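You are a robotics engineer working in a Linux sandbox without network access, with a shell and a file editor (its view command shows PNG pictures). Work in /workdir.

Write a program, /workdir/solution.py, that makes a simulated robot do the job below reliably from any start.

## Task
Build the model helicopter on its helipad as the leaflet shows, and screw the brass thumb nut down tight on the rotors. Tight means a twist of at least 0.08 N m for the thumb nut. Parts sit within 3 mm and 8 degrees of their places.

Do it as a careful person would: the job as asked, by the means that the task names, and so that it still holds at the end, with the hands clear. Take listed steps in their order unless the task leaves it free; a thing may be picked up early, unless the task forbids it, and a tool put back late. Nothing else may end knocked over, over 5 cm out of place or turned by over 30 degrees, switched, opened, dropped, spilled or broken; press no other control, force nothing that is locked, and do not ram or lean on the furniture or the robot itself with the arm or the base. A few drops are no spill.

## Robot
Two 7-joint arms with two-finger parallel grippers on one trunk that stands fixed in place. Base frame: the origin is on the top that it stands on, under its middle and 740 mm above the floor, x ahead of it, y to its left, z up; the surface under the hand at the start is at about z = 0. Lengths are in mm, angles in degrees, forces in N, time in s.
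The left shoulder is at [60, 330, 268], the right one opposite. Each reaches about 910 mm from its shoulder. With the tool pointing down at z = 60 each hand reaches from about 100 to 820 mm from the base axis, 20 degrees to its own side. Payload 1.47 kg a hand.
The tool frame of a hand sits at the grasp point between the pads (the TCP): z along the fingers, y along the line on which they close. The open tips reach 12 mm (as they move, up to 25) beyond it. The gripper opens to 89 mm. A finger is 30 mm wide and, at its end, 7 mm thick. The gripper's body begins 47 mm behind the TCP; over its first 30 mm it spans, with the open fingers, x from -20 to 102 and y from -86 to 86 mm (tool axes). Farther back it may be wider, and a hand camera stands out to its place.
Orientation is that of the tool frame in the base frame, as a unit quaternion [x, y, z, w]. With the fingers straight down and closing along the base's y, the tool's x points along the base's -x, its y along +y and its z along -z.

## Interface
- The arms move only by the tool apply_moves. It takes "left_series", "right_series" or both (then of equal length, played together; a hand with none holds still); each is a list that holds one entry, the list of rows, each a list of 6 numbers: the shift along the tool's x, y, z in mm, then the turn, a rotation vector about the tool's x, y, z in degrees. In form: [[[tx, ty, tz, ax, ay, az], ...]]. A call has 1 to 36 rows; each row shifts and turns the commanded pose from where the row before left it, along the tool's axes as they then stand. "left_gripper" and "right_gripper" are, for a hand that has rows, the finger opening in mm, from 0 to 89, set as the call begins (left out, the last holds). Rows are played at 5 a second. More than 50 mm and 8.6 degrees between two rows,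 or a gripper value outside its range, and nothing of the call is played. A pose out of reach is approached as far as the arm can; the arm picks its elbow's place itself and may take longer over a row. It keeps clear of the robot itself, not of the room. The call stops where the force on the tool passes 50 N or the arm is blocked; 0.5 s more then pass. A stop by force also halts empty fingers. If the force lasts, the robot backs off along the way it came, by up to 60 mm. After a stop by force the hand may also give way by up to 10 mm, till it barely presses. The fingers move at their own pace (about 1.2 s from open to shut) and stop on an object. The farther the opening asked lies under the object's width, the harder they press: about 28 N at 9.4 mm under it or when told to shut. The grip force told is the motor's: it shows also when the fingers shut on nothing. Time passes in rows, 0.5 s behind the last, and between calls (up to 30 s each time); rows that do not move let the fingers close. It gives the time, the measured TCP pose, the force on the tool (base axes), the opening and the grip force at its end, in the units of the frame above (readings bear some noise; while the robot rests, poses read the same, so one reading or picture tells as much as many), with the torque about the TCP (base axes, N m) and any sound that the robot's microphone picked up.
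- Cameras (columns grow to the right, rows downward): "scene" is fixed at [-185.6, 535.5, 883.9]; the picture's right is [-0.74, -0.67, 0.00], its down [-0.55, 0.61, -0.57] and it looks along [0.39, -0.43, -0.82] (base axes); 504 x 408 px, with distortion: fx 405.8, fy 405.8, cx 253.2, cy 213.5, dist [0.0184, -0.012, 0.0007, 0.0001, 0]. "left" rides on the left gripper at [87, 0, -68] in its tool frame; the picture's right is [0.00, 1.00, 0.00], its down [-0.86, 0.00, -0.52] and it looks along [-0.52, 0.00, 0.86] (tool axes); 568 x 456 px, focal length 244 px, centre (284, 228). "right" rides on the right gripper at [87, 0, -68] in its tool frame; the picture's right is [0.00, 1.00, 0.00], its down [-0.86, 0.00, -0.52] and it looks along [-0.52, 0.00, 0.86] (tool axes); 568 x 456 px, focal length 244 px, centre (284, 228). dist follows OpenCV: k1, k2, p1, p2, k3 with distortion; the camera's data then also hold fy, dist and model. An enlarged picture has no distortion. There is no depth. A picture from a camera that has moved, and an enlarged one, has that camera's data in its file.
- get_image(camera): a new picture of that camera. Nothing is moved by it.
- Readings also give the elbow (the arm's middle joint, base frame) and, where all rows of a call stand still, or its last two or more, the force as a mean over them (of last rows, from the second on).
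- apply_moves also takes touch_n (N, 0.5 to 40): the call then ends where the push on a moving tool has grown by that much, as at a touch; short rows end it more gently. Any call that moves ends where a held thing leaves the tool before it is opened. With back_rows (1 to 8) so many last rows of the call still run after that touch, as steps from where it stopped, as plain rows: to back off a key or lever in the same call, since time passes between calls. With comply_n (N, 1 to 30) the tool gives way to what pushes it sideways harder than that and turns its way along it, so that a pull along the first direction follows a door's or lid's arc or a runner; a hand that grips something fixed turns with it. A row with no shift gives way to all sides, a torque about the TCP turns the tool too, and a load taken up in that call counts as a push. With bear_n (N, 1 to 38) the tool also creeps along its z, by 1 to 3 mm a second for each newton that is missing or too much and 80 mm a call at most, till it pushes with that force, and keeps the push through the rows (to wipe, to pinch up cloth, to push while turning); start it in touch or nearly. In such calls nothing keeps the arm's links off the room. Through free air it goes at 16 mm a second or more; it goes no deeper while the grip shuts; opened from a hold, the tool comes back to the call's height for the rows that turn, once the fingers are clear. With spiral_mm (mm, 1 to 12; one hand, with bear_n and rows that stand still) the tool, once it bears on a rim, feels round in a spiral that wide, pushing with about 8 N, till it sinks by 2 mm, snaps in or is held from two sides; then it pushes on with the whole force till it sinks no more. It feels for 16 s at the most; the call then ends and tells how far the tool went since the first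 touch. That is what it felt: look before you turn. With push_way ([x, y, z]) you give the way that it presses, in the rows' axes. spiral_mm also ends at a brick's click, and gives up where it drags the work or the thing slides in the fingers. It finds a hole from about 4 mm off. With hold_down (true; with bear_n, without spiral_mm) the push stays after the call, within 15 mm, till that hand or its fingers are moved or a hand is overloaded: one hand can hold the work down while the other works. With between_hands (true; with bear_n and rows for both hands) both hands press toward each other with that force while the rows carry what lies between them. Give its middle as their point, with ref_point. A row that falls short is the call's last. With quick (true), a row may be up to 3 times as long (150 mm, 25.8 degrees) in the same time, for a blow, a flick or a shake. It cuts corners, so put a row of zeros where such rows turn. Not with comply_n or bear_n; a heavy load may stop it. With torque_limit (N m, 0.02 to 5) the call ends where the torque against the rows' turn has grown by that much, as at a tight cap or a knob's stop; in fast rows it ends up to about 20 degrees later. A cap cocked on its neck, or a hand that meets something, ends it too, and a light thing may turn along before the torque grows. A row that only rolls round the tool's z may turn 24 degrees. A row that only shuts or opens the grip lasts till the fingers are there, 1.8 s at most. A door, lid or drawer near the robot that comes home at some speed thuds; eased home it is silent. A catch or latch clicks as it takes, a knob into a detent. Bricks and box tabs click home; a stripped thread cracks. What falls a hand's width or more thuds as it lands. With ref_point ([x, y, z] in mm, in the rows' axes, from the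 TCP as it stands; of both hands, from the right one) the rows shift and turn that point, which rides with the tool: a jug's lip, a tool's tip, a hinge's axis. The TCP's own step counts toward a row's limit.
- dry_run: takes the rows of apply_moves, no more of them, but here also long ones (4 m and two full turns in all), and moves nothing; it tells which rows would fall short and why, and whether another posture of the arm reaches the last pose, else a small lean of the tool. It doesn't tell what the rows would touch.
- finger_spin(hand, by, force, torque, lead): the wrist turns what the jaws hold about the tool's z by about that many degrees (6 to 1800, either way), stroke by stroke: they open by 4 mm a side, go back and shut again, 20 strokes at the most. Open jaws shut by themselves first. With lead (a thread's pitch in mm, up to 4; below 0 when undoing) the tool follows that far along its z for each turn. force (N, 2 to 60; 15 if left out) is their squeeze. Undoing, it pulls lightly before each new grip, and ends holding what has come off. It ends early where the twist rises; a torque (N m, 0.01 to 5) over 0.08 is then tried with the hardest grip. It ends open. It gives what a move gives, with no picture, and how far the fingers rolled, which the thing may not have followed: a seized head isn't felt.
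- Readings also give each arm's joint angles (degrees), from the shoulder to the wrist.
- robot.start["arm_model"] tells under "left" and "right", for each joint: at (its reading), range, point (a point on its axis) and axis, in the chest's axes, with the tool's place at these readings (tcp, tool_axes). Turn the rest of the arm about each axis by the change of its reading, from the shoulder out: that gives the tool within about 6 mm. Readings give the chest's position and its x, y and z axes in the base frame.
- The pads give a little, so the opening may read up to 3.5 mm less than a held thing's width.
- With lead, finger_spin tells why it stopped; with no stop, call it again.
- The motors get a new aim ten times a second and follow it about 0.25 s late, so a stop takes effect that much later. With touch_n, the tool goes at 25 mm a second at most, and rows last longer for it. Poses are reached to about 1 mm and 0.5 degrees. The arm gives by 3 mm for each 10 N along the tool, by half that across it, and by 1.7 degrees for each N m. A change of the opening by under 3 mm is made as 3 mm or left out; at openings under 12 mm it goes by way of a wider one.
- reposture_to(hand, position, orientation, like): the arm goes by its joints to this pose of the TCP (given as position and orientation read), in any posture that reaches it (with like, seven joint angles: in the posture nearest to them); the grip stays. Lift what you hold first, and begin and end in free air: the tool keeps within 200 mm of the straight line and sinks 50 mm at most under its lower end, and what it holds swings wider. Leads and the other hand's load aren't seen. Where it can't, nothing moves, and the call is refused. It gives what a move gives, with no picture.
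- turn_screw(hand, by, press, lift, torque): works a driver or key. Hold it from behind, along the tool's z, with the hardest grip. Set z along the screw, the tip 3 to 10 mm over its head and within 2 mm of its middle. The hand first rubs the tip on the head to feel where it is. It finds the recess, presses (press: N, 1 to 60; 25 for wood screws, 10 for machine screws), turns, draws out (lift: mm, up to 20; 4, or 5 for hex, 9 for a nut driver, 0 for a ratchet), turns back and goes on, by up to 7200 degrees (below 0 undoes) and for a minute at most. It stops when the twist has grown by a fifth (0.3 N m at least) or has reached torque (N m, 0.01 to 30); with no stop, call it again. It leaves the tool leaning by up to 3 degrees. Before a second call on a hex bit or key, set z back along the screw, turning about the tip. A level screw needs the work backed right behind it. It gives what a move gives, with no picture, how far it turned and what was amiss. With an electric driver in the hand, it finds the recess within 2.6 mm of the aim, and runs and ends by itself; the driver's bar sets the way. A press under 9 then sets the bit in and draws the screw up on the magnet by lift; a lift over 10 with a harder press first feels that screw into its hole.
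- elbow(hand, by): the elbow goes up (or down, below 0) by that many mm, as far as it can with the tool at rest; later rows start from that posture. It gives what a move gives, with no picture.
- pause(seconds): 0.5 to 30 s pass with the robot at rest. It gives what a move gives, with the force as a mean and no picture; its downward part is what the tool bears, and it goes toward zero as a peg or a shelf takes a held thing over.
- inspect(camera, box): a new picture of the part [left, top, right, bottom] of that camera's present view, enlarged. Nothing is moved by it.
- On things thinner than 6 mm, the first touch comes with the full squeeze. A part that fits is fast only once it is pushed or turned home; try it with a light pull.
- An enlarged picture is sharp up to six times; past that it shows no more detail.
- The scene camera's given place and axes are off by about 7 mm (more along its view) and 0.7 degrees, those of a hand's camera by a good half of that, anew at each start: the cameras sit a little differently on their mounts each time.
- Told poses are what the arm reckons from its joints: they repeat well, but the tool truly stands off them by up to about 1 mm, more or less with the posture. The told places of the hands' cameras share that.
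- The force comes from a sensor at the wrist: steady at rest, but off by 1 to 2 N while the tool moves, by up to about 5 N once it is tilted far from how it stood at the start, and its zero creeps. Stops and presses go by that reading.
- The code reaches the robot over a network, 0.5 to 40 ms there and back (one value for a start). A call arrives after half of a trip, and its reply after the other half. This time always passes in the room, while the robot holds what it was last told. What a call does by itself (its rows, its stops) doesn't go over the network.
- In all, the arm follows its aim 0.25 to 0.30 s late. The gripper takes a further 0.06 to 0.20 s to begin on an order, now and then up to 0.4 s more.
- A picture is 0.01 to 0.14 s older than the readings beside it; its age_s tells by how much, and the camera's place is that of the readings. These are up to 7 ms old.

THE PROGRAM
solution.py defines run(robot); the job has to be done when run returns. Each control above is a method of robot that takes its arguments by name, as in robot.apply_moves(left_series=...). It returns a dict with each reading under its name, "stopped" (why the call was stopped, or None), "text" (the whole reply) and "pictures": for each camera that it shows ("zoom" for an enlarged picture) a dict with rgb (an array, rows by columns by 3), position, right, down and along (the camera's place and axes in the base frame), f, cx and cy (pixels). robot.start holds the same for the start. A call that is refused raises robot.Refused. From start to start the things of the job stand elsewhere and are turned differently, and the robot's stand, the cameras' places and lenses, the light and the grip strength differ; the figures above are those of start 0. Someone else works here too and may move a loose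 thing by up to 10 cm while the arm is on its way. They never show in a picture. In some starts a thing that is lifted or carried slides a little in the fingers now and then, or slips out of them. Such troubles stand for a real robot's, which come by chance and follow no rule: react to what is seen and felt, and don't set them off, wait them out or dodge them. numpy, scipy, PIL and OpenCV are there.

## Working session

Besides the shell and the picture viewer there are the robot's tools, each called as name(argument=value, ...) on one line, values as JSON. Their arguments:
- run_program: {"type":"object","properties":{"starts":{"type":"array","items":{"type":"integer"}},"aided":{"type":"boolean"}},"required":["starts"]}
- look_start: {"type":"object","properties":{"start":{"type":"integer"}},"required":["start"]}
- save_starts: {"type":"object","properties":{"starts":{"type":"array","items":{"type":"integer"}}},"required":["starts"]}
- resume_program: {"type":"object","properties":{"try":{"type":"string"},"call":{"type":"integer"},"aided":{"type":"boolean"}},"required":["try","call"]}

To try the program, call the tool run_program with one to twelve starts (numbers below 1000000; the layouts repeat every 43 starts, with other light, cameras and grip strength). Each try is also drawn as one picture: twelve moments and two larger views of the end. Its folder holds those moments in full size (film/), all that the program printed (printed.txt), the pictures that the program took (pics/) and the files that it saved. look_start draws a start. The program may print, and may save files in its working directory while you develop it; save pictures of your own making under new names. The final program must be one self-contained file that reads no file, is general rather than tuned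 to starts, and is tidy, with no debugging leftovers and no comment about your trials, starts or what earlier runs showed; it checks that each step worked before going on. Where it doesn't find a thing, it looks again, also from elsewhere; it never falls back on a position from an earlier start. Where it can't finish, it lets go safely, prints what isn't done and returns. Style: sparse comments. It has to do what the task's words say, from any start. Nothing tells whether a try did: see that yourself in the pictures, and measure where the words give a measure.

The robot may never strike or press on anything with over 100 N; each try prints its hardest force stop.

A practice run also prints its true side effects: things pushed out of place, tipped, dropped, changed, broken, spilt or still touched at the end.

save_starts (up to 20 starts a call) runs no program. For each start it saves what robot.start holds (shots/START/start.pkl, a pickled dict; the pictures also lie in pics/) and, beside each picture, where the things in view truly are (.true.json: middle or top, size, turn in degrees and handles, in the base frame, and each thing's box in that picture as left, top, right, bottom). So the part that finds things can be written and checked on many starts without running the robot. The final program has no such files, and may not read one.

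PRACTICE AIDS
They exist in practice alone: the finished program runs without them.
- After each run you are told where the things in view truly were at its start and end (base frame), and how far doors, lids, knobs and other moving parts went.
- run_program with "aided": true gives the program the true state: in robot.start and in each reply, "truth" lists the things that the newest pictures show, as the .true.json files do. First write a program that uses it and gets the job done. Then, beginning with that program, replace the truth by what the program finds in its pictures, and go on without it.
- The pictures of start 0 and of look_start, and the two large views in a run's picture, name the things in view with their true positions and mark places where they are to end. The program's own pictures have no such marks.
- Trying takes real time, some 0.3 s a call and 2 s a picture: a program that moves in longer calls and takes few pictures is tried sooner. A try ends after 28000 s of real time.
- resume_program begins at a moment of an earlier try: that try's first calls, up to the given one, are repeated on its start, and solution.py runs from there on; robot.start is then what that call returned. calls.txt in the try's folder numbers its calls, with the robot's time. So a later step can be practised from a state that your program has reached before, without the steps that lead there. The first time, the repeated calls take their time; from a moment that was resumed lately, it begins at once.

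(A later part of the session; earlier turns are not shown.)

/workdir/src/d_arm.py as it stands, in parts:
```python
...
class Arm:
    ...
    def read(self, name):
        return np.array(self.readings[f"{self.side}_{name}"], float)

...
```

View /workdir/tmp/a.png

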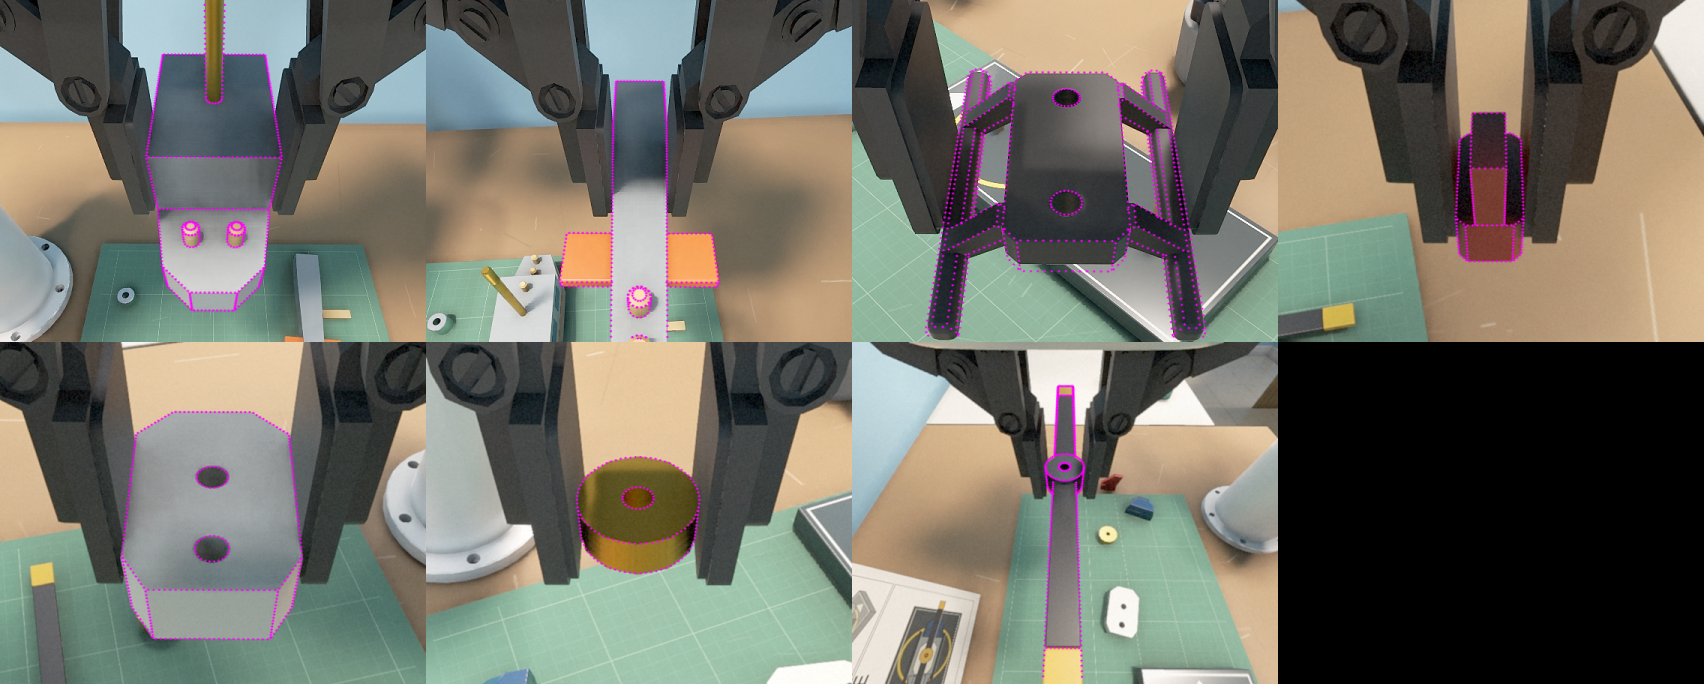

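```bash
cd /workdir && ls -la . src dev runs && cat src/a_geom.py && cat src/b_models.py
```

```text
.:
total 68
drwxr-xr-x  9 agent agent  4096 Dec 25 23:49 .
drwxr-xr-x 22 root  root   4096 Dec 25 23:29 ..
-rw-r--r--  1 agent agent   218 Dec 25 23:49 build.py
drwxr-xr-x  2 agent agent  4096 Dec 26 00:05 dev
-rw-r--r--  1 agent agent  2129 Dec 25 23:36 lib0.py
-rw-r--r--  1 agent agent  1089 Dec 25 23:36 mont.py
drwxr-xr-x  2 agent agent  4096 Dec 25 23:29 pics
drwxr-xr-x 11 agent agent  4096 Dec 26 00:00 runs
drwxr-xr-x 14 agent agent  4096 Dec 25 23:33 shots
-rw-r--r--  1 agent agent 14221 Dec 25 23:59 solution.py
drwxr-xr-x  2 agent agent  4096 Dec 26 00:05 src
drwxr-xr-x  3 agent agent  4096 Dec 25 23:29 start0
-rw-r--r--  1 agent agent  1831 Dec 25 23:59 t1.py
drwxr-xr-x  2 agent agent  4096 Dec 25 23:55 tmp

dev:
total 28
drwxr-xr-x 2 agent agent 4096 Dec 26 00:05 .
drwxr-xr-x 9 agent agent 4096 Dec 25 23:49 ..
-rw-r--r-- 1 agent agent 9769 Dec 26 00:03 gfit.py
-rw-r--r-- 1 agent agent  453 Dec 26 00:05 viz.py
-rw-r--r-- 1 agent agent  950 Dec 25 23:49 x0.py

runs:
total 44
drwxr-xr-x 11 agent agent 4096 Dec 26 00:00 .
drwxr-xr-x  9 agent agent 4096 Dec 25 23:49 ..
drwxr-xr-x  4 agent agent 4096 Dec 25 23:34 002_start0
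drwxr-xr-x  4 agent agent 4096 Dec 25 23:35 003_start0
drwxr-xr-x  4 agent agent 4096 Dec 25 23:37 004_start0
drwxr-xr-x  4 agent agent 4096 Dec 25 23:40 005_start1
drwxr-xr-x  4 agent agent 4096 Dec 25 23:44 006_start1
drwxr-xr-x  4 agent agent 4096 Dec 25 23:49 007_start1
drwxr-xr-x  4 agent agent 4096 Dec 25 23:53 008_start1
drwxr-xr-x  4 agent agent 4096 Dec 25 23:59 009_start1
drwxr-xr-x  4 agent agent 4096 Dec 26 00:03 010_start3

src:
total 44
drwxr-xr-x 2 agent agent 4096 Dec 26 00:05 .
drwxr-xr-x 9 agent agent 4096 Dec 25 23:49 ..
-rw-r--r-- 1 agent agent 6136 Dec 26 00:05 a_geom.py
-rw-r--r-- 1 agent agent 5302 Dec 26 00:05 b_models.py
-rw-r--r-- 1 agent agent 7958 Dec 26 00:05 c_vision.py
-rw-r--r-- 1 agent agent 5337 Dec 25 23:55 d_arm.py
-rw-r--r-- 1 agent agent 1089 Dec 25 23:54 mont.py
import functools
import itertools

import cv2
import numpy as np
from scipy.spatial.transform import Rotation

X, Y, Z = np.eye(3)


def unit(v):
    return v / np.maximum(np.linalg.norm(v, axis=-1, keepdims=True), 1e-12)


def rot(axis, degrees=1.0):
    return Rotation.from_rotvec(np.radians(degrees) * np.asarray(axis, float)).as_matrix()


def rotvec(R):
    return np.degrees(Rotation.from_matrix(R[:3, :3]).as_rotvec())


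def pose(p=(0, 0, 0), R=np.eye(3)):
    T = np.eye(4)
    T[:3, :3], T[:3, 3] = R, p
    return T


def inv(T):
    return pose(-T[:3, :3].T @ T[:3, 3], T[:3, :3].T)


def apply(T, pts):
    return np.asarray(pts, float) @ T[:3, :3].T + T[:3, 3]


def shifted(T, by):
    return pose(T[:3, 3] + by, T[:3, :3])


def angle(a, b):
    return np.degrees(np.arccos(np.clip(np.dot(unit(a), unit(b)), -1, 1)))


def swing(a, b):
    """The smallest rotation that takes direction a to direction b."""
    axis = np.cross(a, b)
    if np.linalg.norm(axis) < 1e-9:
        axis = np.cross(a, X if abs(a[0]) < 0.9 else Y)
    return rot(unit(axis), angle(a, b))


class Solid:
    """A convex body lofted between two rings of points."""

    def __init__(self, a, b, colour):
        a, b = np.array(a, float), np.array(b, float)
        n = len(a)
        self.points, self.colour = np.vstack([a, b]), colour
        self.faces = [a, b] + [np.array([a[i], a[(i + 1) % n], b[(i + 1) % n], b[i]]) for i in range(n)]
        middles = np.array([f.mean(0) for f in self.faces])
        normals = unit(np.array([np.cross(f - m, np.roll(f, -1, 0) - m).sum(0) for f, m in zip(self.faces, middles)]))
        normals *= np.sign(np.sum(normals * (middles - self.points.mean(0)), 1))[:, None]
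        self.normals, self.offsets = normals, np.sum(normals * middles, 1)
        self.edges = []
        for i in range(n):
            j, side = (i + 1) % n, normals[2 + i]
            self.edges += [(a[i], a[j], normals[0], side, 0), (b[i], b[j], normals[1], side, 0),
                           (a[j], b[j], side, normals[2 + j], 0)]


def level(outline, z):
    return [(x, y, z) for x, y in outline]


def prism(outline, z0, z1, colour, top=None):
    return Solid(level(outline, z0), level(outline if top is None else top, z1), colour)


def mirrored(half):
    return list(half) + [(x, -y) for x, y in half[::-1]]


def circle(x, y, r, n=24):
    return [(x + r * np.cos(a), y + r * np.sin(a)) for a in np.arange(n) * 2 * np.pi / n]


def rect(x0, x1, y0, y1):
    return [(x0, y0), (x1, y0), (x1, y1), (x0, y1)]


def chamfered(x0, x1, y, cx, cy):
    return mirrored([(x0, cy - y), (x0 + cx, -y), (x1 - cx, -y), (x1, cy - y)])


def marking(ring, normal, bright):
    """Edges of a painted shape or hole; bright is +1 if its inside is the lighter side, -1 if the darker."""
    ring, normal = np.array(ring, float), np.array(normal, float)
    if np.cross(ring - ring.mean(0), np.roll(ring, -1, 0) - ring.mean(0)).sum(0) @ normal < 0:
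        ring = ring[::-1]
    return [(p, q, normal, normal, bright) for p, q in zip(ring, np.roll(ring, -1, 0))]


class Shape:
    """Convex solids with points sampled along their edges."""

    def __init__(self, solids, markings=(), step=1.5):
        self.solids = solids
        self.points = np.vstack([s.points for s in solids])
        self.normals = np.vstack([s.normals for s in solids])
        self.offsets = np.concatenate([s.offsets for s in solids])
        self.first = np.cumsum([0] + [len(s.offsets) for s in solids[:-1]])
        self.low, self.high = self.points.min(0), self.points.max(0)
        self.middle, self.radius = (self.low + self.high) / 2, np.linalg.norm(self.high - self.low) / 2
        edges = [e for s in solids for e in s.edges] + list(markings)
        p, q, n1, n2, bright = (np.array(c) for c in zip(*edges))
        self.ends = p, q
        count = np.maximum(1, np.round(np.linalg.norm(q - p, axis=1) / step)).astype(int)
        k = np.repeat(np.arange(len(p)), count)
        t = np.concatenate([(np.arange(c) + 0.5) / c for c in count])
        at = p[k] + (q - p)[k] * t[:, None]
        painted = k >= len(edges) - len(markings)
        beside = unit(np.cross(unit(n1 + n2)[k], (q - p)[k]))
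        buried = (self.distance(at + 0.12 * unit(n1 + n2)[k] + 0.2 * beside) < 0) & \
                 (self.distance(at + 0.12 * unit(n1 + n2)[k] - 0.2 * beside) < 0)
        flush = np.zeros(len(k), bool)
        for n in (n1[k], n2[k]):
            onward = unit(np.cross(n, (q - p)[k]))
            flat = [(self.distance(at + s * onward - 0.1 * n) < 0) & (self.distance(at + s * onward + 0.1 * n) > 0)
                    for s in (0.5, -0.5)]
            flush |= flat[0] & flat[1]
        keep = painted | ~(buried | flush)
        k = self.edge = k[keep]
        self.along, self.at = t[keep], at[keep]
        self.tangent, self.n1, self.n2, self.bright = unit(q - p)[k], n1[k], n2[k], bright[k]
        self.sharp = painted[keep] | (np.sum(self.n1 * self.n2, 1) < 0.9)

    def distances(self, pts):
        return np.maximum.reduceat(pts @ self.normals.T - self.offsets, self.first, axis=1)

    def distance(self, pts):
        """A lower bound of each point's distance from the shape; negative inside."""
        return self.distances(pts).min(1)

    def hides(self, pts, eye, grow=-0.15):
        """Whether the shape lies between each point and the eye."""
        gap = self.offsets + grow - pts @ self.normals.T
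        rate = (eye - pts) @ self.normals.T
        t = gap / np.where(np.abs(rate) < 1e-9, 1e-9, rate)
        enter = np.maximum.reduceat(np.where(rate <= -1e-9, t, 0), self.first, axis=1)
        leave = np.minimum.reduceat(np.where(rate > -1e-9, t, 1), self.first, axis=1)
        return (np.maximum(enter, 0) < np.minimum(leave, 1)).any(1)

    def seen_edges(self, eye):
        """Indices of the edge points in sight from the eye, and which of them lie on an outline."""
        ray = eye - self.at
        f1, f2 = np.sum(ray * self.n1, 1) > 0, np.sum(ray * self.n2, 1) > 0
        k = np.flatnonzero((f1 != f2) | (f1 & self.sharp))
        k = k[~self.hides(self.at[k], eye)]
        return k, (f1 != f2)[k]
from a_geom import *

# Parts are modelled upright, nose toward +x, with their underside at z = 0.


def pin(x, y, z0, z1, colour="wood", tip=1.8):
    return [prism(circle(x, y, 3, 16), z0, z1 - 1.5, colour),
            prism(circle(x, y, 3, 16), z1 - 1.5, z1, colour, circle(x, y, tip, 16))]


def holes(spots, z, up):
    return [e for x, y in spots for e in marking(level(circle(x, y, 3.3), z), Z * up, -1)]


def side_panels(y, boxes, bright):
    return [e for s in (-1, 1) for box in boxes
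            for e in marking([(x, s * y, z) for x, z in rect(*box)], Y * s, bright)]


def bar(section, x0, x1, colour):
    return Solid([(x0, y, z) for y, z in section], [(x1, y, z) for y, z in section], colour)


def helipad_shape():
    solids = [prism(rect(-135, 135, -55, 55), 0, 18, "dark"), prism(circle(-78, 0, 5), 18, 57, "wood")]
    paint = [(rect(-131.5, 131.5, -51.4, 51.4), 1), (rect(-129.9, 129.9, -49.9, 49.9), -1),
             (circle(52.3, 0, 49.8, 64), 1), (circle(52.3, 0, 46, 64), -1), ([(108.3, -18), (126, 0), (108.3, 18)], 1)]
    return Shape(solids + pin(33, 0, 18, 42) + pin(67, 0, 18, 42),
                 [e for ring, bright in paint for e in marking(level(ring, 18.2), Z, bright)], 3)


def gear_shape():
    solids = [prism(chamfered(-27, 27, 12.8, 3.5, 3), 4.5, 15, "dark")]
    for s in (-1, 1):
        solids.append(bar([(25 * s + y, 3 + z) for y, z in chamfered(-3, 3, 3, 1.5, 1.5)], -41.5, 41.5, "dark"))
        leg = [(14 * s, 15), (27 * s, 5.5), (23 * s, 4), (12 * s, 11)]
        solids += [bar(leg, x - 3, x + 3, "dark") for x in (-20, 20)]
    spots = [(-17, 0), (17, 0)]
    return Shape(solids, holes(spots, 15, 1) + holes(spots, 4.5, -1))


def cabin_shape():
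    solids = [prism(rect(-35, 29, -22, 22), 0, 42, "grey"),
              prism(mirrored([(29, -22), (55, -18), (65, -8)]), 0, 16, "grey"),
              prism(mirrored([(-65, -12), (-35, -21.8)]), 0, 24, "grey")]
    solids += pin(-3, 0, 42, 110, "brass", 2) + pin(-23, 0, 42, 51) + pin(44, -8, 16, 25) + pin(44, 8, 16, 25)
    solids += pin(-58, 0, 24, 33) + pin(-45, 0, 24, 33)
    panels = side_panels(22, [(-27, -9, 24, 37), (1, 19, 24, 37), (-34, 28, 10, 17)], 0)
    return Shape(solids, panels + holes([(-20, 0), (14, 0)], 0, -1))


def boom_shape():
    solids = [prism(mirrored([(-66, -7), (36, -11), (66, -11)]), 0, 15, "grey"),
              prism(rect(-36, -18, -24, 24), 9.5, 12.5, "orange")]
    return Shape(solids + pin(-58, 0, 15, 24) + pin(-45, 0, 15, 24), holes([(44, 0), (57, 0)], 0, -1))


def canopy_shape():
    base, top = mirrored([(-17, -21), (7, -17.5), (17, -8)]), mirrored([(-17, -17.5), (-7, -15), (-2, -7.5)])
    return Shape([prism(base, 0, 12, "blue"), prism(base, 12, 25, "blue", top)], holes([(-3, -8), (-3, 8)], 0, -1), 1)


def fin_shape():
    outline = [(-11, 12), (17, 12), (-3, 33), (-17, 33)]
    blade = Solid([(x, -3, z) for x, z in outline], [(x, 3, z) for x, z in outline], "red")
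    return Shape([prism(chamfered(-11, 17, 7, 2, 2), 0, 12, "red"), blade], holes([(-3.5, 0), (9.5, 0)], 0, -1), 1)


def cowl_shape():
    spots = [(-16, 0), (4, 0)]
    return Shape([prism(mirrored([(-26, -12), (-18, -17), (18, -17), (26, -9)]), 0, 16, "white")],
                 holes(spots, 16, 1) + holes(spots, 0, -1) + side_panels(17, [(-12, 10, 5, 11)], -1), 1)


def rotor_shape():
    solids = [prism(circle(0, 0, 11), 0, 14, "grey")]
    for x0, x1, colour in (-104, -88, "yellow"), (-88, 88, "dark"), (88, 104, "yellow"):
        solids.append(prism(rect(x0, x1, -6.4, 6.4), 7.5, 10.7, colour))
    tips = [e for x0 in (-104, 88) for z, up in ((10.7, 1), (7.5, -1))
            for e in marking(level(rect(x0, x0 + 16, -6.4, 6.4), z), Z * up, 1)[1 if x0 < 0 else 3::4]]
    return Shape(solids, holes([(0, 0)], 14, 1) + holes([(0, 0)], 0, -1) + tips)


def spacer_shape():
    return Shape([prism(circle(0, 0, 8), 0, 12, "steel")], holes([(0, 0)], 12, 1) + holes([(0, 0)], 0, -1), 1)


def nut_shape():
    return Shape([prism(circle(0, 0, 13), 4, 13, "brass"), prism(circle(0, 0, 7), 0, 4, "brass")],
                 holes([(0, 0)], 13, 1) + holes([(0, 0)], 0, -1), 1)


SHAPES = {"helipad": helipad_shape(), "gear": gear_shape(), "cabin": cabin_shape(), "boom": boom_shape(),
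          "canopy": canopy_shape(), "fin": fin_shape(), "cowl": cowl_shape(), "rotor": rotor_shape(),
          "spacer": spacer_shape(), "nut": nut_shape()}


def fingertip(opening):
    """How far the tips reach beyond the TCP: the fingers swing on 55 mm links."""
    return np.sqrt(55 ** 2 - (opening / 2 - 9) ** 2) - 30


@functools.lru_cache(maxsize=None)
def hand_shape(opening):
    tip, y = fingertip(opening), opening / 2
    solids = [prism(rect(-20, 20, -52, 52), -77, -47, "hand"), prism(rect(-40, 40, -62, 62), -160, -77, "hand"),
              prism(rect(20, 102, -24, 24), -95, -47, "camera")]
    for s in (-1, 1):
        solids += [prism(rect(-15, 15, s * y, s * (y + 7)), tip - 48, tip, "finger"),
                   prism(rect(-13, 13, s * (y + 7), s * (y + 27)), tip - 48, tip - 13, "hand",
                         rect(-13, 13, s * (y + 7), s * (y + 13))),
                   prism(rect(-19, 19, s * 10, s * max(50, y + 42)), -77, tip - 46, "hand",
                         rect(-19, 19, s * (y + 3), s * (y + 36)))]
    return Shape(solids, step=6)
```

```bash
cd /workdir && cat src/c_vision.py && cat src/d_arm.py && cat dev/x0.py && cat dev/viz.py && cat build.py && cat mont.py
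```

```text
from b_models import *

CAMERA = pose([87, 0, -68], rot(Y, -31.2) @ rot(Z, 90))
FOCAL, PICTURE = 244.3, np.array([568, 456])


class View:
    """A picture with its camera; blockers are (shape, pose) pairs of the robot that stand in it."""

    def __init__(self, picture, mount=np.eye(4), blockers=()):
        axes = np.c_[picture["right"], picture["down"], picture["along"]]
        self.told = pose(picture["position"], Rotation.from_matrix(axes).as_matrix())
        self.camera, self.blockers = self.told @ mount, list(blockers)
        self.f, self.centre = picture["f"], np.array([picture["cx"], picture["cy"]]) - 0.5
        self.rgb = picture["rgb"]
        self.size = np.array(self.rgb.shape[1::-1])
        self.image = cv2.GaussianBlur(self.rgb.astype(np.float32), (0, 0), 0.9)

    @property
    def eye(self):
        return self.camera[:3, 3]

    def project(self, pts):
        q = apply(inv(self.camera), pts)
        return q[..., :2] / np.maximum(q[..., 2:], 1) * self.f + self.centre

    def rays(self, pixels):
        q = (np.asarray(pixels, float) - self.centre) / self.f
        return np.concatenate([q, np.ones_like(q[..., :1])], -1) @ self.camera[:3, :3].T

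    def on_level(self, pixels, z):
        rays = self.rays(pixels)
        return self.eye + rays * ((z - self.eye[2]) / np.minimum(rays[..., 2:], -1e-3))

    def mm_per_pixel(self, pts):
        return np.maximum((pts - self.eye) @ self.camera[:3, 2], 1) / self.f

    def clear(self, pts, others=()):
        """Whether each point lies in the picture with nothing in front of it."""
        u = self.project(pts)
        ok = np.all((u > 4) & (u < self.size - 5), 1)
        for shape, T in self.blockers + list(others):
            k = np.flatnonzero(ok)
            eye, local = apply(inv(T), self.eye), apply(inv(T), pts[k])
            near = np.linalg.norm(np.cross(unit(local - eye), shape.middle - eye), axis=1) < shape.radius + 1
            if near.any() and shape.distance(eye[None])[0] > 1:
                ok[k[near]] = ~shape.hides(local[near], eye, 0.3)
        return ok


def sample(image, pixels):
    pixels = pixels.astype(np.float32)
    return cv2.remap(image, pixels[..., 0], pixels[..., 1], cv2.INTER_LINEAR, borderMode=cv2.BORDER_REPLICATE)


class Edges:
    """The model edges that a view should show, each with the nearest strong edge found across it."""

    def __init__(self, view, shape, T, reach, others=()):
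        k, outline = shape.seen_edges(apply(inv(T), view.eye))
        ok = view.clear(apply(T, shape.at[k]), others)
        k, self.outline = k[ok], outline[ok] | (shape.bright[k[ok]] != 0)
        self.view, self.local, self.count = view, shape.at[k], len(k)
        if not len(k):
            return
        pts = apply(T, self.local)
        u = view.project(pts)
        ahead = view.project(apply(T, self.local + 0.1 * shape.tangent[k])) - u
        along = unit(ahead)
        self.normal, self.scale = np.c_[along[:, 1], -along[:, 0]], view.mm_per_pixel(pts)
        self.length = np.minimum(np.linalg.norm(ahead, axis=1) * self.scale / 0.1, 1)
        span = float(np.clip(reach / np.median(self.scale), 2, 45))
        step = max(0.5, span / 24)
        s = np.arange(-np.ceil(span / step) - 2, np.ceil(span / step) + 3) * step
        line = u[:, None] + self.normal[:, None] * s[:, None]
        profile = sum(sample(view.image, line + a * along[:, None]) for a in (-1.5, 0, 1.5)) / 3
        change = (profile[:, 2:] - profile[:, :-2]) / max(1, step)
        strength = np.linalg.norm(change, axis=2) / (profile.mean((1, 2))[:, None] + 20)
        strength[shape.bright[k][:, None] * change[..., :2].sum(2) < 0] = 0
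        left, mid, right = strength[:, :-2], strength[:, 1:-1], strength[:, 2:]
        merit = np.where((mid > left) & (mid >= right) & (mid > 0.03), np.minimum(mid, 0.3) ** 0.7, 0)
        merit *= np.exp(-1.5 * (s[2:-2] / span) ** 2)
        best = np.arange(len(k)), merit.argmax(1)
        bend = np.minimum(left[best] - 2 * mid[best] + right[best], -1e-6)
        offset = s[2:-2][best[1]] + step * np.clip(0.5 * (left[best] - right[best]) / bend, -0.5, 0.5)
        self.found = u + self.normal * offset[:, None]
        self.weight = np.minimum(mid[best] / 0.1, 1) * (merit[best] > 0) * self.length

    def errors(self, T, offset=np.zeros(3)):
        """Distances in mm across the edges, and their gradients with respect to the points."""
        pts = apply(T, self.local) - offset
        view = self.view
        u = view.project(pts)
        slope = np.c_[self.normal, -np.sum(self.normal * (u - view.centre), 1) / view.f] @ view.camera[:3, :3].T
        return np.sum((u - self.found) * self.normal, 1) * self.scale, slope, pts


class Fit:
    """The pose of a shape fitted to the edges in some views; support is the share of its edges that were met.

    spread gives how far the guess may be off (shift, then turn, along the given axes), play how far each camera may.
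    With calibrate, the common error of the cameras' mount is fitted as well.
    """

    def __init__(self, shape, guess, views, reaches, spread=(20,) * 6, axes=np.eye(3), others=(), play=0.4,
                 calibrate=False):
        self.pose, self.mount, self.support, self.seen = guess, np.eye(4), 0.0, 0
        offsets, drift = np.zeros((len(views), 3)), np.zeros(6)
        stiffness = 1 / np.r_[spread, np.repeat((4, 0.5) if calibrate else (1e-4, 1e-4), 3),
                              np.full(offsets.size, play if len(views) > 1 else 1e-4)] ** 2
        for reach in reaches:
            T, middle = self.pose, apply(self.pose, shape.middle)
            self.edges = [Edges(v, shape, shifted(T, -d), reach, others) for v, d in zip(views, offsets)]
            rows = [self.equations(e, i, middle, axes, offsets) for i, e in enumerate(self.edges) if e.count]
            if not rows:
                return
            J, error, weight, scale = (np.concatenate(c) for c in zip(*rows))
            gone = np.r_[(middle - apply(guess, shape.middle)) @ axes, rotvec(T[:3, :3] @ guess[:3, :3].T) @ axes,
                         drift, offsets.ravel()]
            x = np.zeros(len(gone))
            for narrowing in (1, 0.6, 0.4, 0.25, 0.18):
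                w = weight / (1 + ((error + J @ x) / np.maximum(reach * narrowing, 0.6 * scale)) ** 2) ** 2
                x = np.linalg.solve(J.T @ (J * w[:, None]) + np.diag(stiffness), -J.T @ (error * w) - stiffness * gone)
            R = rot(axes @ x[3:6])
            self.pose = pose(middle + axes @ x[:3] - R @ middle, R) @ T
            offsets += x[12:].reshape(-1, 3)
            if calibrate:
                drift += x[6:12]
                self.mount = self.mount @ pose(x[6:9], rot(x[9:12]))
                for view in views:
                    view.camera = view.camera @ pose(x[6:9], rot(x[9:12]))
        self.offsets, self.supports = offsets, []
        met = expected = 0
        for e, d in zip(self.edges, offsets):
            if e.count:
                share = np.where(e.outline, 1, 0.4)
                hit = np.sum(share * e.weight * np.exp(-(e.errors(self.pose, d)[0] / (0.3 + e.scale)) ** 2))
                met, expected = met + hit, expected + np.sum(share * e.length)
                self.supports.append(hit / np.sum(share * e.length))
        self.support, self.seen = met / expected, expected

    def equations(self, edges, index, middle, axes, offsets):
        error, slope, pts = edges.errors(self.pose, offsets[index])
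        R, degree = edges.view.camera[:3, :3], np.radians(1)
        J = np.zeros((edges.count, 12 + offsets.size))
        J[:, :6] = np.c_[slope @ axes, degree * np.cross(pts - middle, slope) @ axes]
        J[:, 6:12] = -np.c_[slope @ R, degree * np.cross(pts - edges.view.eye, slope) @ R]
        J[:, 12 + 3 * index:15 + 3 * index] = -slope
        weight = edges.weight * min(1, 80 / edges.count) / (0.12 ** 2 + (0.5 * edges.scale) ** 2)
        return J, error, weight, edges.scale
from a_geom import *

DOWN = np.diag([-1.0, 1.0, -1.0])


class Trouble(Exception):
    """A step did not work."""


class Arm:
    """One arm: its kinematics, its latest readings and its moves."""

    def __init__(self, robot, side, readings):
        self.robot, self.side, self.readings = robot, side, readings
        model = robot.start["arm_model"][side]
        chest = pose(readings["chest position"], np.array(readings["chest axes"]).T)
        self.zero, self.range = np.array(model["at"]), np.array(model["range"])
        self.pivots, self.axes = apply(chest, model["point"]), unit(np.array(model["axis"]) @ chest[:3, :3].T)
        self.tip = chest @ pose(model["tcp"], Rotation.from_matrix(np.array(model["tool_axes"]).T).as_matrix())
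        self.base, self.sign = self.pivots[0], self.axes[0, 2]
        self.aim = self.tool

    def read(self, name):
        return np.array(self.readings[f"{self.side}_{name}"], float)

    @property
    def tool(self):
        return pose(self.read("position"), Rotation.from_quat(self.read("orientation")).as_matrix())

    @property
    def joints(self):
        return self.read("joint angles")

    @property
    def width(self):
        return float(self.read("gripper_width"))

    def forward(self, q):
        """The tool pose and each joint's pivot and axis."""
        turns = Rotation.from_rotvec(self.axes * np.radians(q - self.zero)[:, None]).as_matrix()
        R, t, pivots, axes = np.eye(3), np.zeros(3), [], []
        for turn, p, a in zip(turns, self.pivots, self.axes):
            pivots.append(R @ p + t)
            axes.append(R @ a)
            R = R @ turn
            t = pivots[-1] - R @ p
        return pose(t, R) @ self.tip, np.array(pivots), np.array(axes)

    def solve(self, T, seed, held=None):
        """Joint angles near the seed for a tool pose, one joint being held as it is, or None."""
        q, free = np.array(seed, float), [j for j in range(7) if j != held]
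        for _ in range(20):
            now, pivots, axes = self.forward(q)
            error = np.r_[(T[:3, 3] - now[:3, 3]) / 300, np.radians(rotvec(T[:3, :3] @ now[:3, :3].T))]
            if np.abs(error).max() < 1e-3:
                q = (q + 180) % 360 - 180
                return q if np.all((q > self.range[:, 0] + 8) & (q < self.range[:, 1] - 8)) else None
            J = np.c_[np.cross(axes, now[:3, 3] - pivots) / 300, axes].T[:, free]
            step = np.degrees(J.T @ np.linalg.solve(J @ J.T + 3e-4 * np.eye(6), error))
            q[free] += step * min(1, 30 / np.abs(step[:-1]).max())
        return None

    def postures(self, T, flipped):
        """Elbow-up postures for a tool pose; the flipped wrist reaches nearer to the shoulder."""
        wrist = T[:3, 3] - 200 * T[:3, 2] - self.base
        bearing = self.sign * np.degrees(np.arctan2(wrist[1], wrist[0]))
        seeds = [(2, [0, -15, 0, 125, 0, 70]), (4, [-20, -15, 20, 125, 20, 70]), (4, [20, -15, -20, 125, -20, 70])]
        if flipped:
            seeds = [(4, [-50, -15, 50, 140, -158, -40]), (4, [50, -15, -50, 140, 158, -40]),
                     (2, [0, 0, 0, 130, 180, -40])]
        for held, seed in seeds:
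            seed = np.r_[seed, 0] + np.eye(7)[0] * bearing
            twist = self.forward(seed)[0][:3, :3].T @ T[:3, :3]
            roll = np.degrees(np.arctan2(twist[1, 0] - twist[0, 1], twist[0, 0] + twist[1, 1]))
            seed[6] = roll * np.sign(self.axes[6] @ self.tip[:3, 2])
            q = self.solve(T, seed, held)
            if q is not None and 25 < q[3] < 169 and (q[5] < 0) == flipped and self.forward(q)[1][3, 2] > 380:
                yield q

    def posture(self, T):
        return next(itertools.chain(self.postures(T, False), self.postures(T, True)), None)

    def call(self, name, **arguments):
        reply = getattr(self.robot, name)(**arguments)
        self.readings.update(reply)
        return reply

    def rows(self, goal, step):
        start = self.aim
        shift, turn = goal[:3, 3] - start[:3, 3], rotvec(start[:3, :3].T @ goal[:3, :3])
        n = int(max(1, np.ceil(np.linalg.norm(shift) / step), np.ceil(np.linalg.norm(turn) / min(8, step))))
        return [np.r_[(start[:3, :3] @ rot(turn, i / n)).T @ shift / n, turn / n].tolist() for i in range(n)]

    def play(self, rows, opening=None, **options):
        if opening is not None:
            options[f"{self.side}_gripper"] = float(np.clip(opening, 0, 89))
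        return self.call("apply_moves", **{f"{self.side}_series": [rows]}, **options)

    def move(self, goal, step=30, opening=None, **options):
        """Moves in a straight line; returns why it was stopped, or None."""
        rows = self.rows(goal, step)
        for i in range(0, len(rows), 36):
            stopped = self.play(rows[i:i + 36], opening, **options)["stopped"]
            if stopped:
                self.aim = self.tool
                return stopped
        self.aim = goal
        return None

    def grip(self, opening):
        self.play([[0.0] * 6], opening)

    def swing_to(self, T, q):
        reply = self.call("reposture_to", hand=self.side, position=T[:3, 3].tolist(), like=np.round(q, 2).tolist(),
                          orientation=Rotation.from_matrix(T[:3, :3]).as_quat().tolist())
        self.aim = self.tool if reply["stopped"] else T
        return reply["stopped"]
import pickle,time
CAM=pose([87,0,-68],np.array([[0,1,0],[-.8554,0,-.518],[-.518,0,.8554]]).T)
def truth(r):
    d={}
    for t in r['truth']:
        n=t['name']
        if n in d: n+='2'
        d[n]=t
    return d
def tpose(t): return pose(t['centre'][:2]+[t['foot_top_z'][0]],rot(Z,t['yaw']))
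def tip(w): return 12+np.sqrt(55**2-(35.465-(88.8-w)/2)**2)-42.04
def zoom(a,pt,w):
    q=apply(inv(a.tool@CAM),pt); u=284+244.3*q[0]/q[2]; v=228+244.3*q[1]/q[2]
    hw=min(284,max(47.4,244.3*w/q[2]/2)); hh=hw*456/568
    u=np.clip(u,hw,568-hw); v=np.clip(v,hh,456-hh)
    return a.robot.inspect(camera=a.side,box=[int(round(x)) for x in (u-hw,v-hh,u+hw,v+hh)])['pictures']['zoom']
def go(a,T):
    q=a.posture(T); t=a.readings['clock']; q0=a.joints
    s=a.swing_to(T,q)
    print('go',a.side,T[:3,3].round(),'dq',np.abs(q-q0).max().round(),'t',round(a.readings['clock']-t,1),'qerr',np.abs(a.joints-q).max().round(1),(a.tool[:3,3]-T[:3,3]).round(1),s)
def draw(v,items,others=()):
    im=np.ascontiguousarray((255*(v.rgb[:,:,::-1]/255.)**.6).astype(np.uint8))
    for (sh,T),col in zip(items,[(255,0,255),(0,255,255),(0,0,255),(255,255,0)]*9):
        k,_=sh.seen_edges(apply(inv(T),v.eye)); p=apply(T,sh.at[k]); p=p[v.clear(p,[o for o in list(items)+list(others) if o[0] is not sh])]
        for u in v.project(p): cv2.circle(im,tuple(int(x) for x in np.round(u*8)),7,col,-1,cv2.LINE_AA,3)
    return im
import sys,re
out=[]
for f in sys.argv[1:]:
    s=open(f).read()
    s=re.sub(r'^from [a-z]_\w+ import \*\n','',s,flags=re.M)
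    out.append(s.strip('\n')+'\n')
open('/workdir/solution.py','w').write('\n\n'.join(out))
import sys, cv2, numpy as np
def mont(files, out, cols=3, rot=False, scale=1.0, label=True):
    ims=[]
    for f in files:
        im=cv2.imread(f) if isinstance(f,str) else f
        if rot: im=cv2.rotate(im,cv2.ROTATE_180)
        if scale!=1: im=cv2.resize(im,None,fx=scale,fy=scale,interpolation=cv2.INTER_AREA if scale<1 else cv2.INTER_CUBIC)
        if label and isinstance(f,str):
            im=im.copy(); cv2.putText(im,'/'.join(f.split('/')[-3::2]),(3,14),0,0.45,(0,255,255),1)
        ims.append(im)
    h=max(i.shape[0] for i in ims); w=max(i.shape[1] for i in ims)
    rows=(len(ims)+cols-1)//cols
    M=np.zeros((rows*h,cols*w,3),np.uint8)
    for k,i in enumerate(ims): M[k//cols*h:k//cols*h+i.shape[0],k%cols*w:k%cols*w+i.shape[1]]=i
    cv2.imwrite(out,M)
if __name__=='__main__':
    import argparse
    p=argparse.ArgumentParser(); p.add_argument('out'); p.add_argument('files',nargs='+'); p.add_argument('-c',type=int,default=3); p.add_argument('-r',action='store_true'); p.add_argument('-s',type=float,default=1)
    a=p.parse_args(); mont(a.files,a.out,a.c,a.r,a.s)
```

```bash
cd /workdir && cat t1.py && python3 - <<'E'
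import pickle,json,glob
for s in (1,):
    print(open(glob.glob(f'shots/{s}/pics/*scene.true.json')[0]).read()[:3000])
E
ls shots/1/pics; ls runs/009_start1 runs/009_start1/film
```

```text
def run(robot):
    rd=dict(robot.start); L,R=Arm(robot,'left',rd),Arm(robot,'right',rd); T=truth(robot.start); log=[]
    def chunk(a,T1,q1=None):
        q0=a.joints; q1=a.posture(T1) if q1 is None else q1
        n=int(np.ceil(np.abs(q1-q0)[:6].max()/50))
        for i in range(1,n):
            q=q0+(q1-q0)*i/n; F=a.forward(q)[0]; print('   via',F[:3,3].round()); a.swing_to(F,q)
        a.swing_to(T1,q1)
    go(R,pose([330,-230,280],rot(Z,-90)@DOWN))
    for n,a,w,gx,gz in (('cabin',L,44,22,22),('canopy',L,40,-4,2),('tail fin',L,14,3,3),('thumb nut',L,26,0,2),('landing gear',L,56,0,1.5)):
        b=R; s=1
        P=tpose(T[n])
        opts=[P@pose([gx,0,gz+tip(w)],rot(Z,y)@DOWN) for y in ((180,) if n=='cabin' else (0,180))]
        G=[g for g in opts if a.posture(g) is not None][0]
        qg=a.posture(G); H=shifted(G,Z*220); qh=next(a.postures(H,qg[5]<0)); print(n,qg.round(),qh.round())
        go(b,pose([330,-430,280],rot(Z,90)@DOWN))
        chunk(a,H,qh)
        a.grip(w+16); a.move(shifted(G,Z*20)); print(a.move(G,10),a.joints); a.grip(0)
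        a.move(H)
        S=min([pose([330,s*40,260],rot(X,-s*80)@rot(Z,y)@DOWN) for y in (90,-90)],key=lambda S:1e3 if a.posture(S) is None else np.abs(a.posture(S)-qh).max())
        try:
            chunk(a,S)
            p=apply(S@inv(G)@P,[0,0,0])
            Rc=rot(Z,s*90)@rot(Y,-30)@DOWN
            C=pose(p-Rc@CAM[:3,2]*240,Rc@CAM[:3,:3])
            go(b,C@inv(CAM))
            log.append((n+' under',b.side,b.tool,zoom(b,p,T[n]['size'][0]*1.2+20),a.tool@inv(G)@P))
            go(b,pose([330,-430,280],rot(Z,90)@DOWN))
            chunk(a,H,qh)
        except robot.Refused as e: print('refused',e); a.move(H)
        a.move(shifted(G,Z*10)); a.move(shifted(G,-Z*3),3,touch_n=4); a.grip(w+16); a.move(H)
        pickle.dump((T,log),open('log.pkl','wb'))
{"time_s": 0.0, "things": [{"name": "helipad", "centre": [217.0, 5.0, 37.0], "size": [270.0, 110.0, 57.0], "yaw": -90.0, "tilt": 0, "foot_top_z": [8.0, 65.0], "box": [209, 214, 291, 250]}, {"name": "landing gear", "centre": [334.0, 117.0, 16.0], "size": [84.0, 56.0, 15.0], "yaw": -136.0, "tilt": 0, "foot_top_z": [8.0, 23.0], "box": [204, 193, 230, 216]}, {"name": "cabin", "centre": [265.0, 307.0, 63.0], "size": [130.0, 44.0, 110.0], "yaw": -90.0, "tilt": 0, "foot_top_z": [8.0, 118.0], "box": [141, 209, 182, 231]}, {"name": "canopy", "centre": [228.0, -342.0, 21.0], "size": [34.0, 42.0, 25.0], "yaw": -113.0, "tilt": 0, "foot_top_z": [8.0, 33.0], "box": [342, 216, 354, 230]}, {"name": "tail boom", "centre": [352.0, 297.0, 20.0], "size": [132.0, 48.0, 24.0], "yaw": 86.0, "tilt": 0, "foot_top_z": [8.0, 32.0], "box": [149, 196, 186, 208]}, {"name": "tail fin", "centre": [270.0, -395.0, 17.0], "size": [34.0, 14.0, 33.0], "yaw": -12.0, "tilt": 0, "foot_top_z": [0.0, 33.0], "box": [357, 208, 364, 217]}, {"name": "engine cowl",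 "centre": [281.0, -185.0, 16.0], "size": [52.0, 34.0, 16.0], "yaw": -104.0, "tilt": 0, "foot_top_z": [8.0, 24.0], "box": [293, 207, 309, 219]}, {"name": "rotor", "centre": [420.0, 55.0, 15.0], "size": [208.0, 22.0, 14.0], "yaw": -84.0, "tilt": 0, "foot_top_z": [8.0, 22.0], "box": [207, 178, 261, 188]}, {"name": "rotor", "centre": [350.0, -235.0, 15.0], "size": [208.0, 22.0, 14.0], "yaw": -90.0, "tilt": 0, "foot_top_z": [8.0, 22.0], "box": [284, 192, 341, 199]}, {"name": "rotor spacer", "centre": [183.0, 319.0, 14.0], "size": [16.0, 16.0, 12.0], "yaw": 176.0, "tilt": 0, "foot_top_z": [8.0, 20.0], "box": [153, 243, 159, 249]}, {"name": "thumb nut", "centre": [287.0, -287.0, 15.0], "size": [26.0, 26.0, 13.0], "yaw": 158.0, "tilt": 0, "foot_top_z": [8.0, 21.0], "box": [325, 206, 333, 214]}, {"name": "helicopter leaflet", "centre": [555.0, 5.0, 133.0], "size": [420.0, 193.0, 265.0], "yaw": -90.0, "tilt": 0, "foot_top_z": [0.0, 265.0], "box": [183, 88, 303, 179]}, {"name": "helicopter project board", "centre": [285.0, 5.0, 6.0], "size": [760.0, 280.0, 11.0], "yaw": -90.0, "tilt": 0, "foot_top_z": [0.0, 11.0], "box": [136, 179, 363, 260]}]}
000_left.json
000_left.png
000_left.true.json
000_right.json
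000_right.png
000_right.true.json
000_scene.json
000_scene.png
000_scene.true.json
runs/009_start1:
calls.txt
film
film.png
log.pkl
pics
printed.txt
solution.py

runs/009_start1/film:
00_0s.png
01_11s.png
02_27s.png
03_39s.png
04_55s.png
05_66s.png
06_82s.png
07_93s.png
08_114s.png
09_131s.png
10_156s.png
11_167s.png
```

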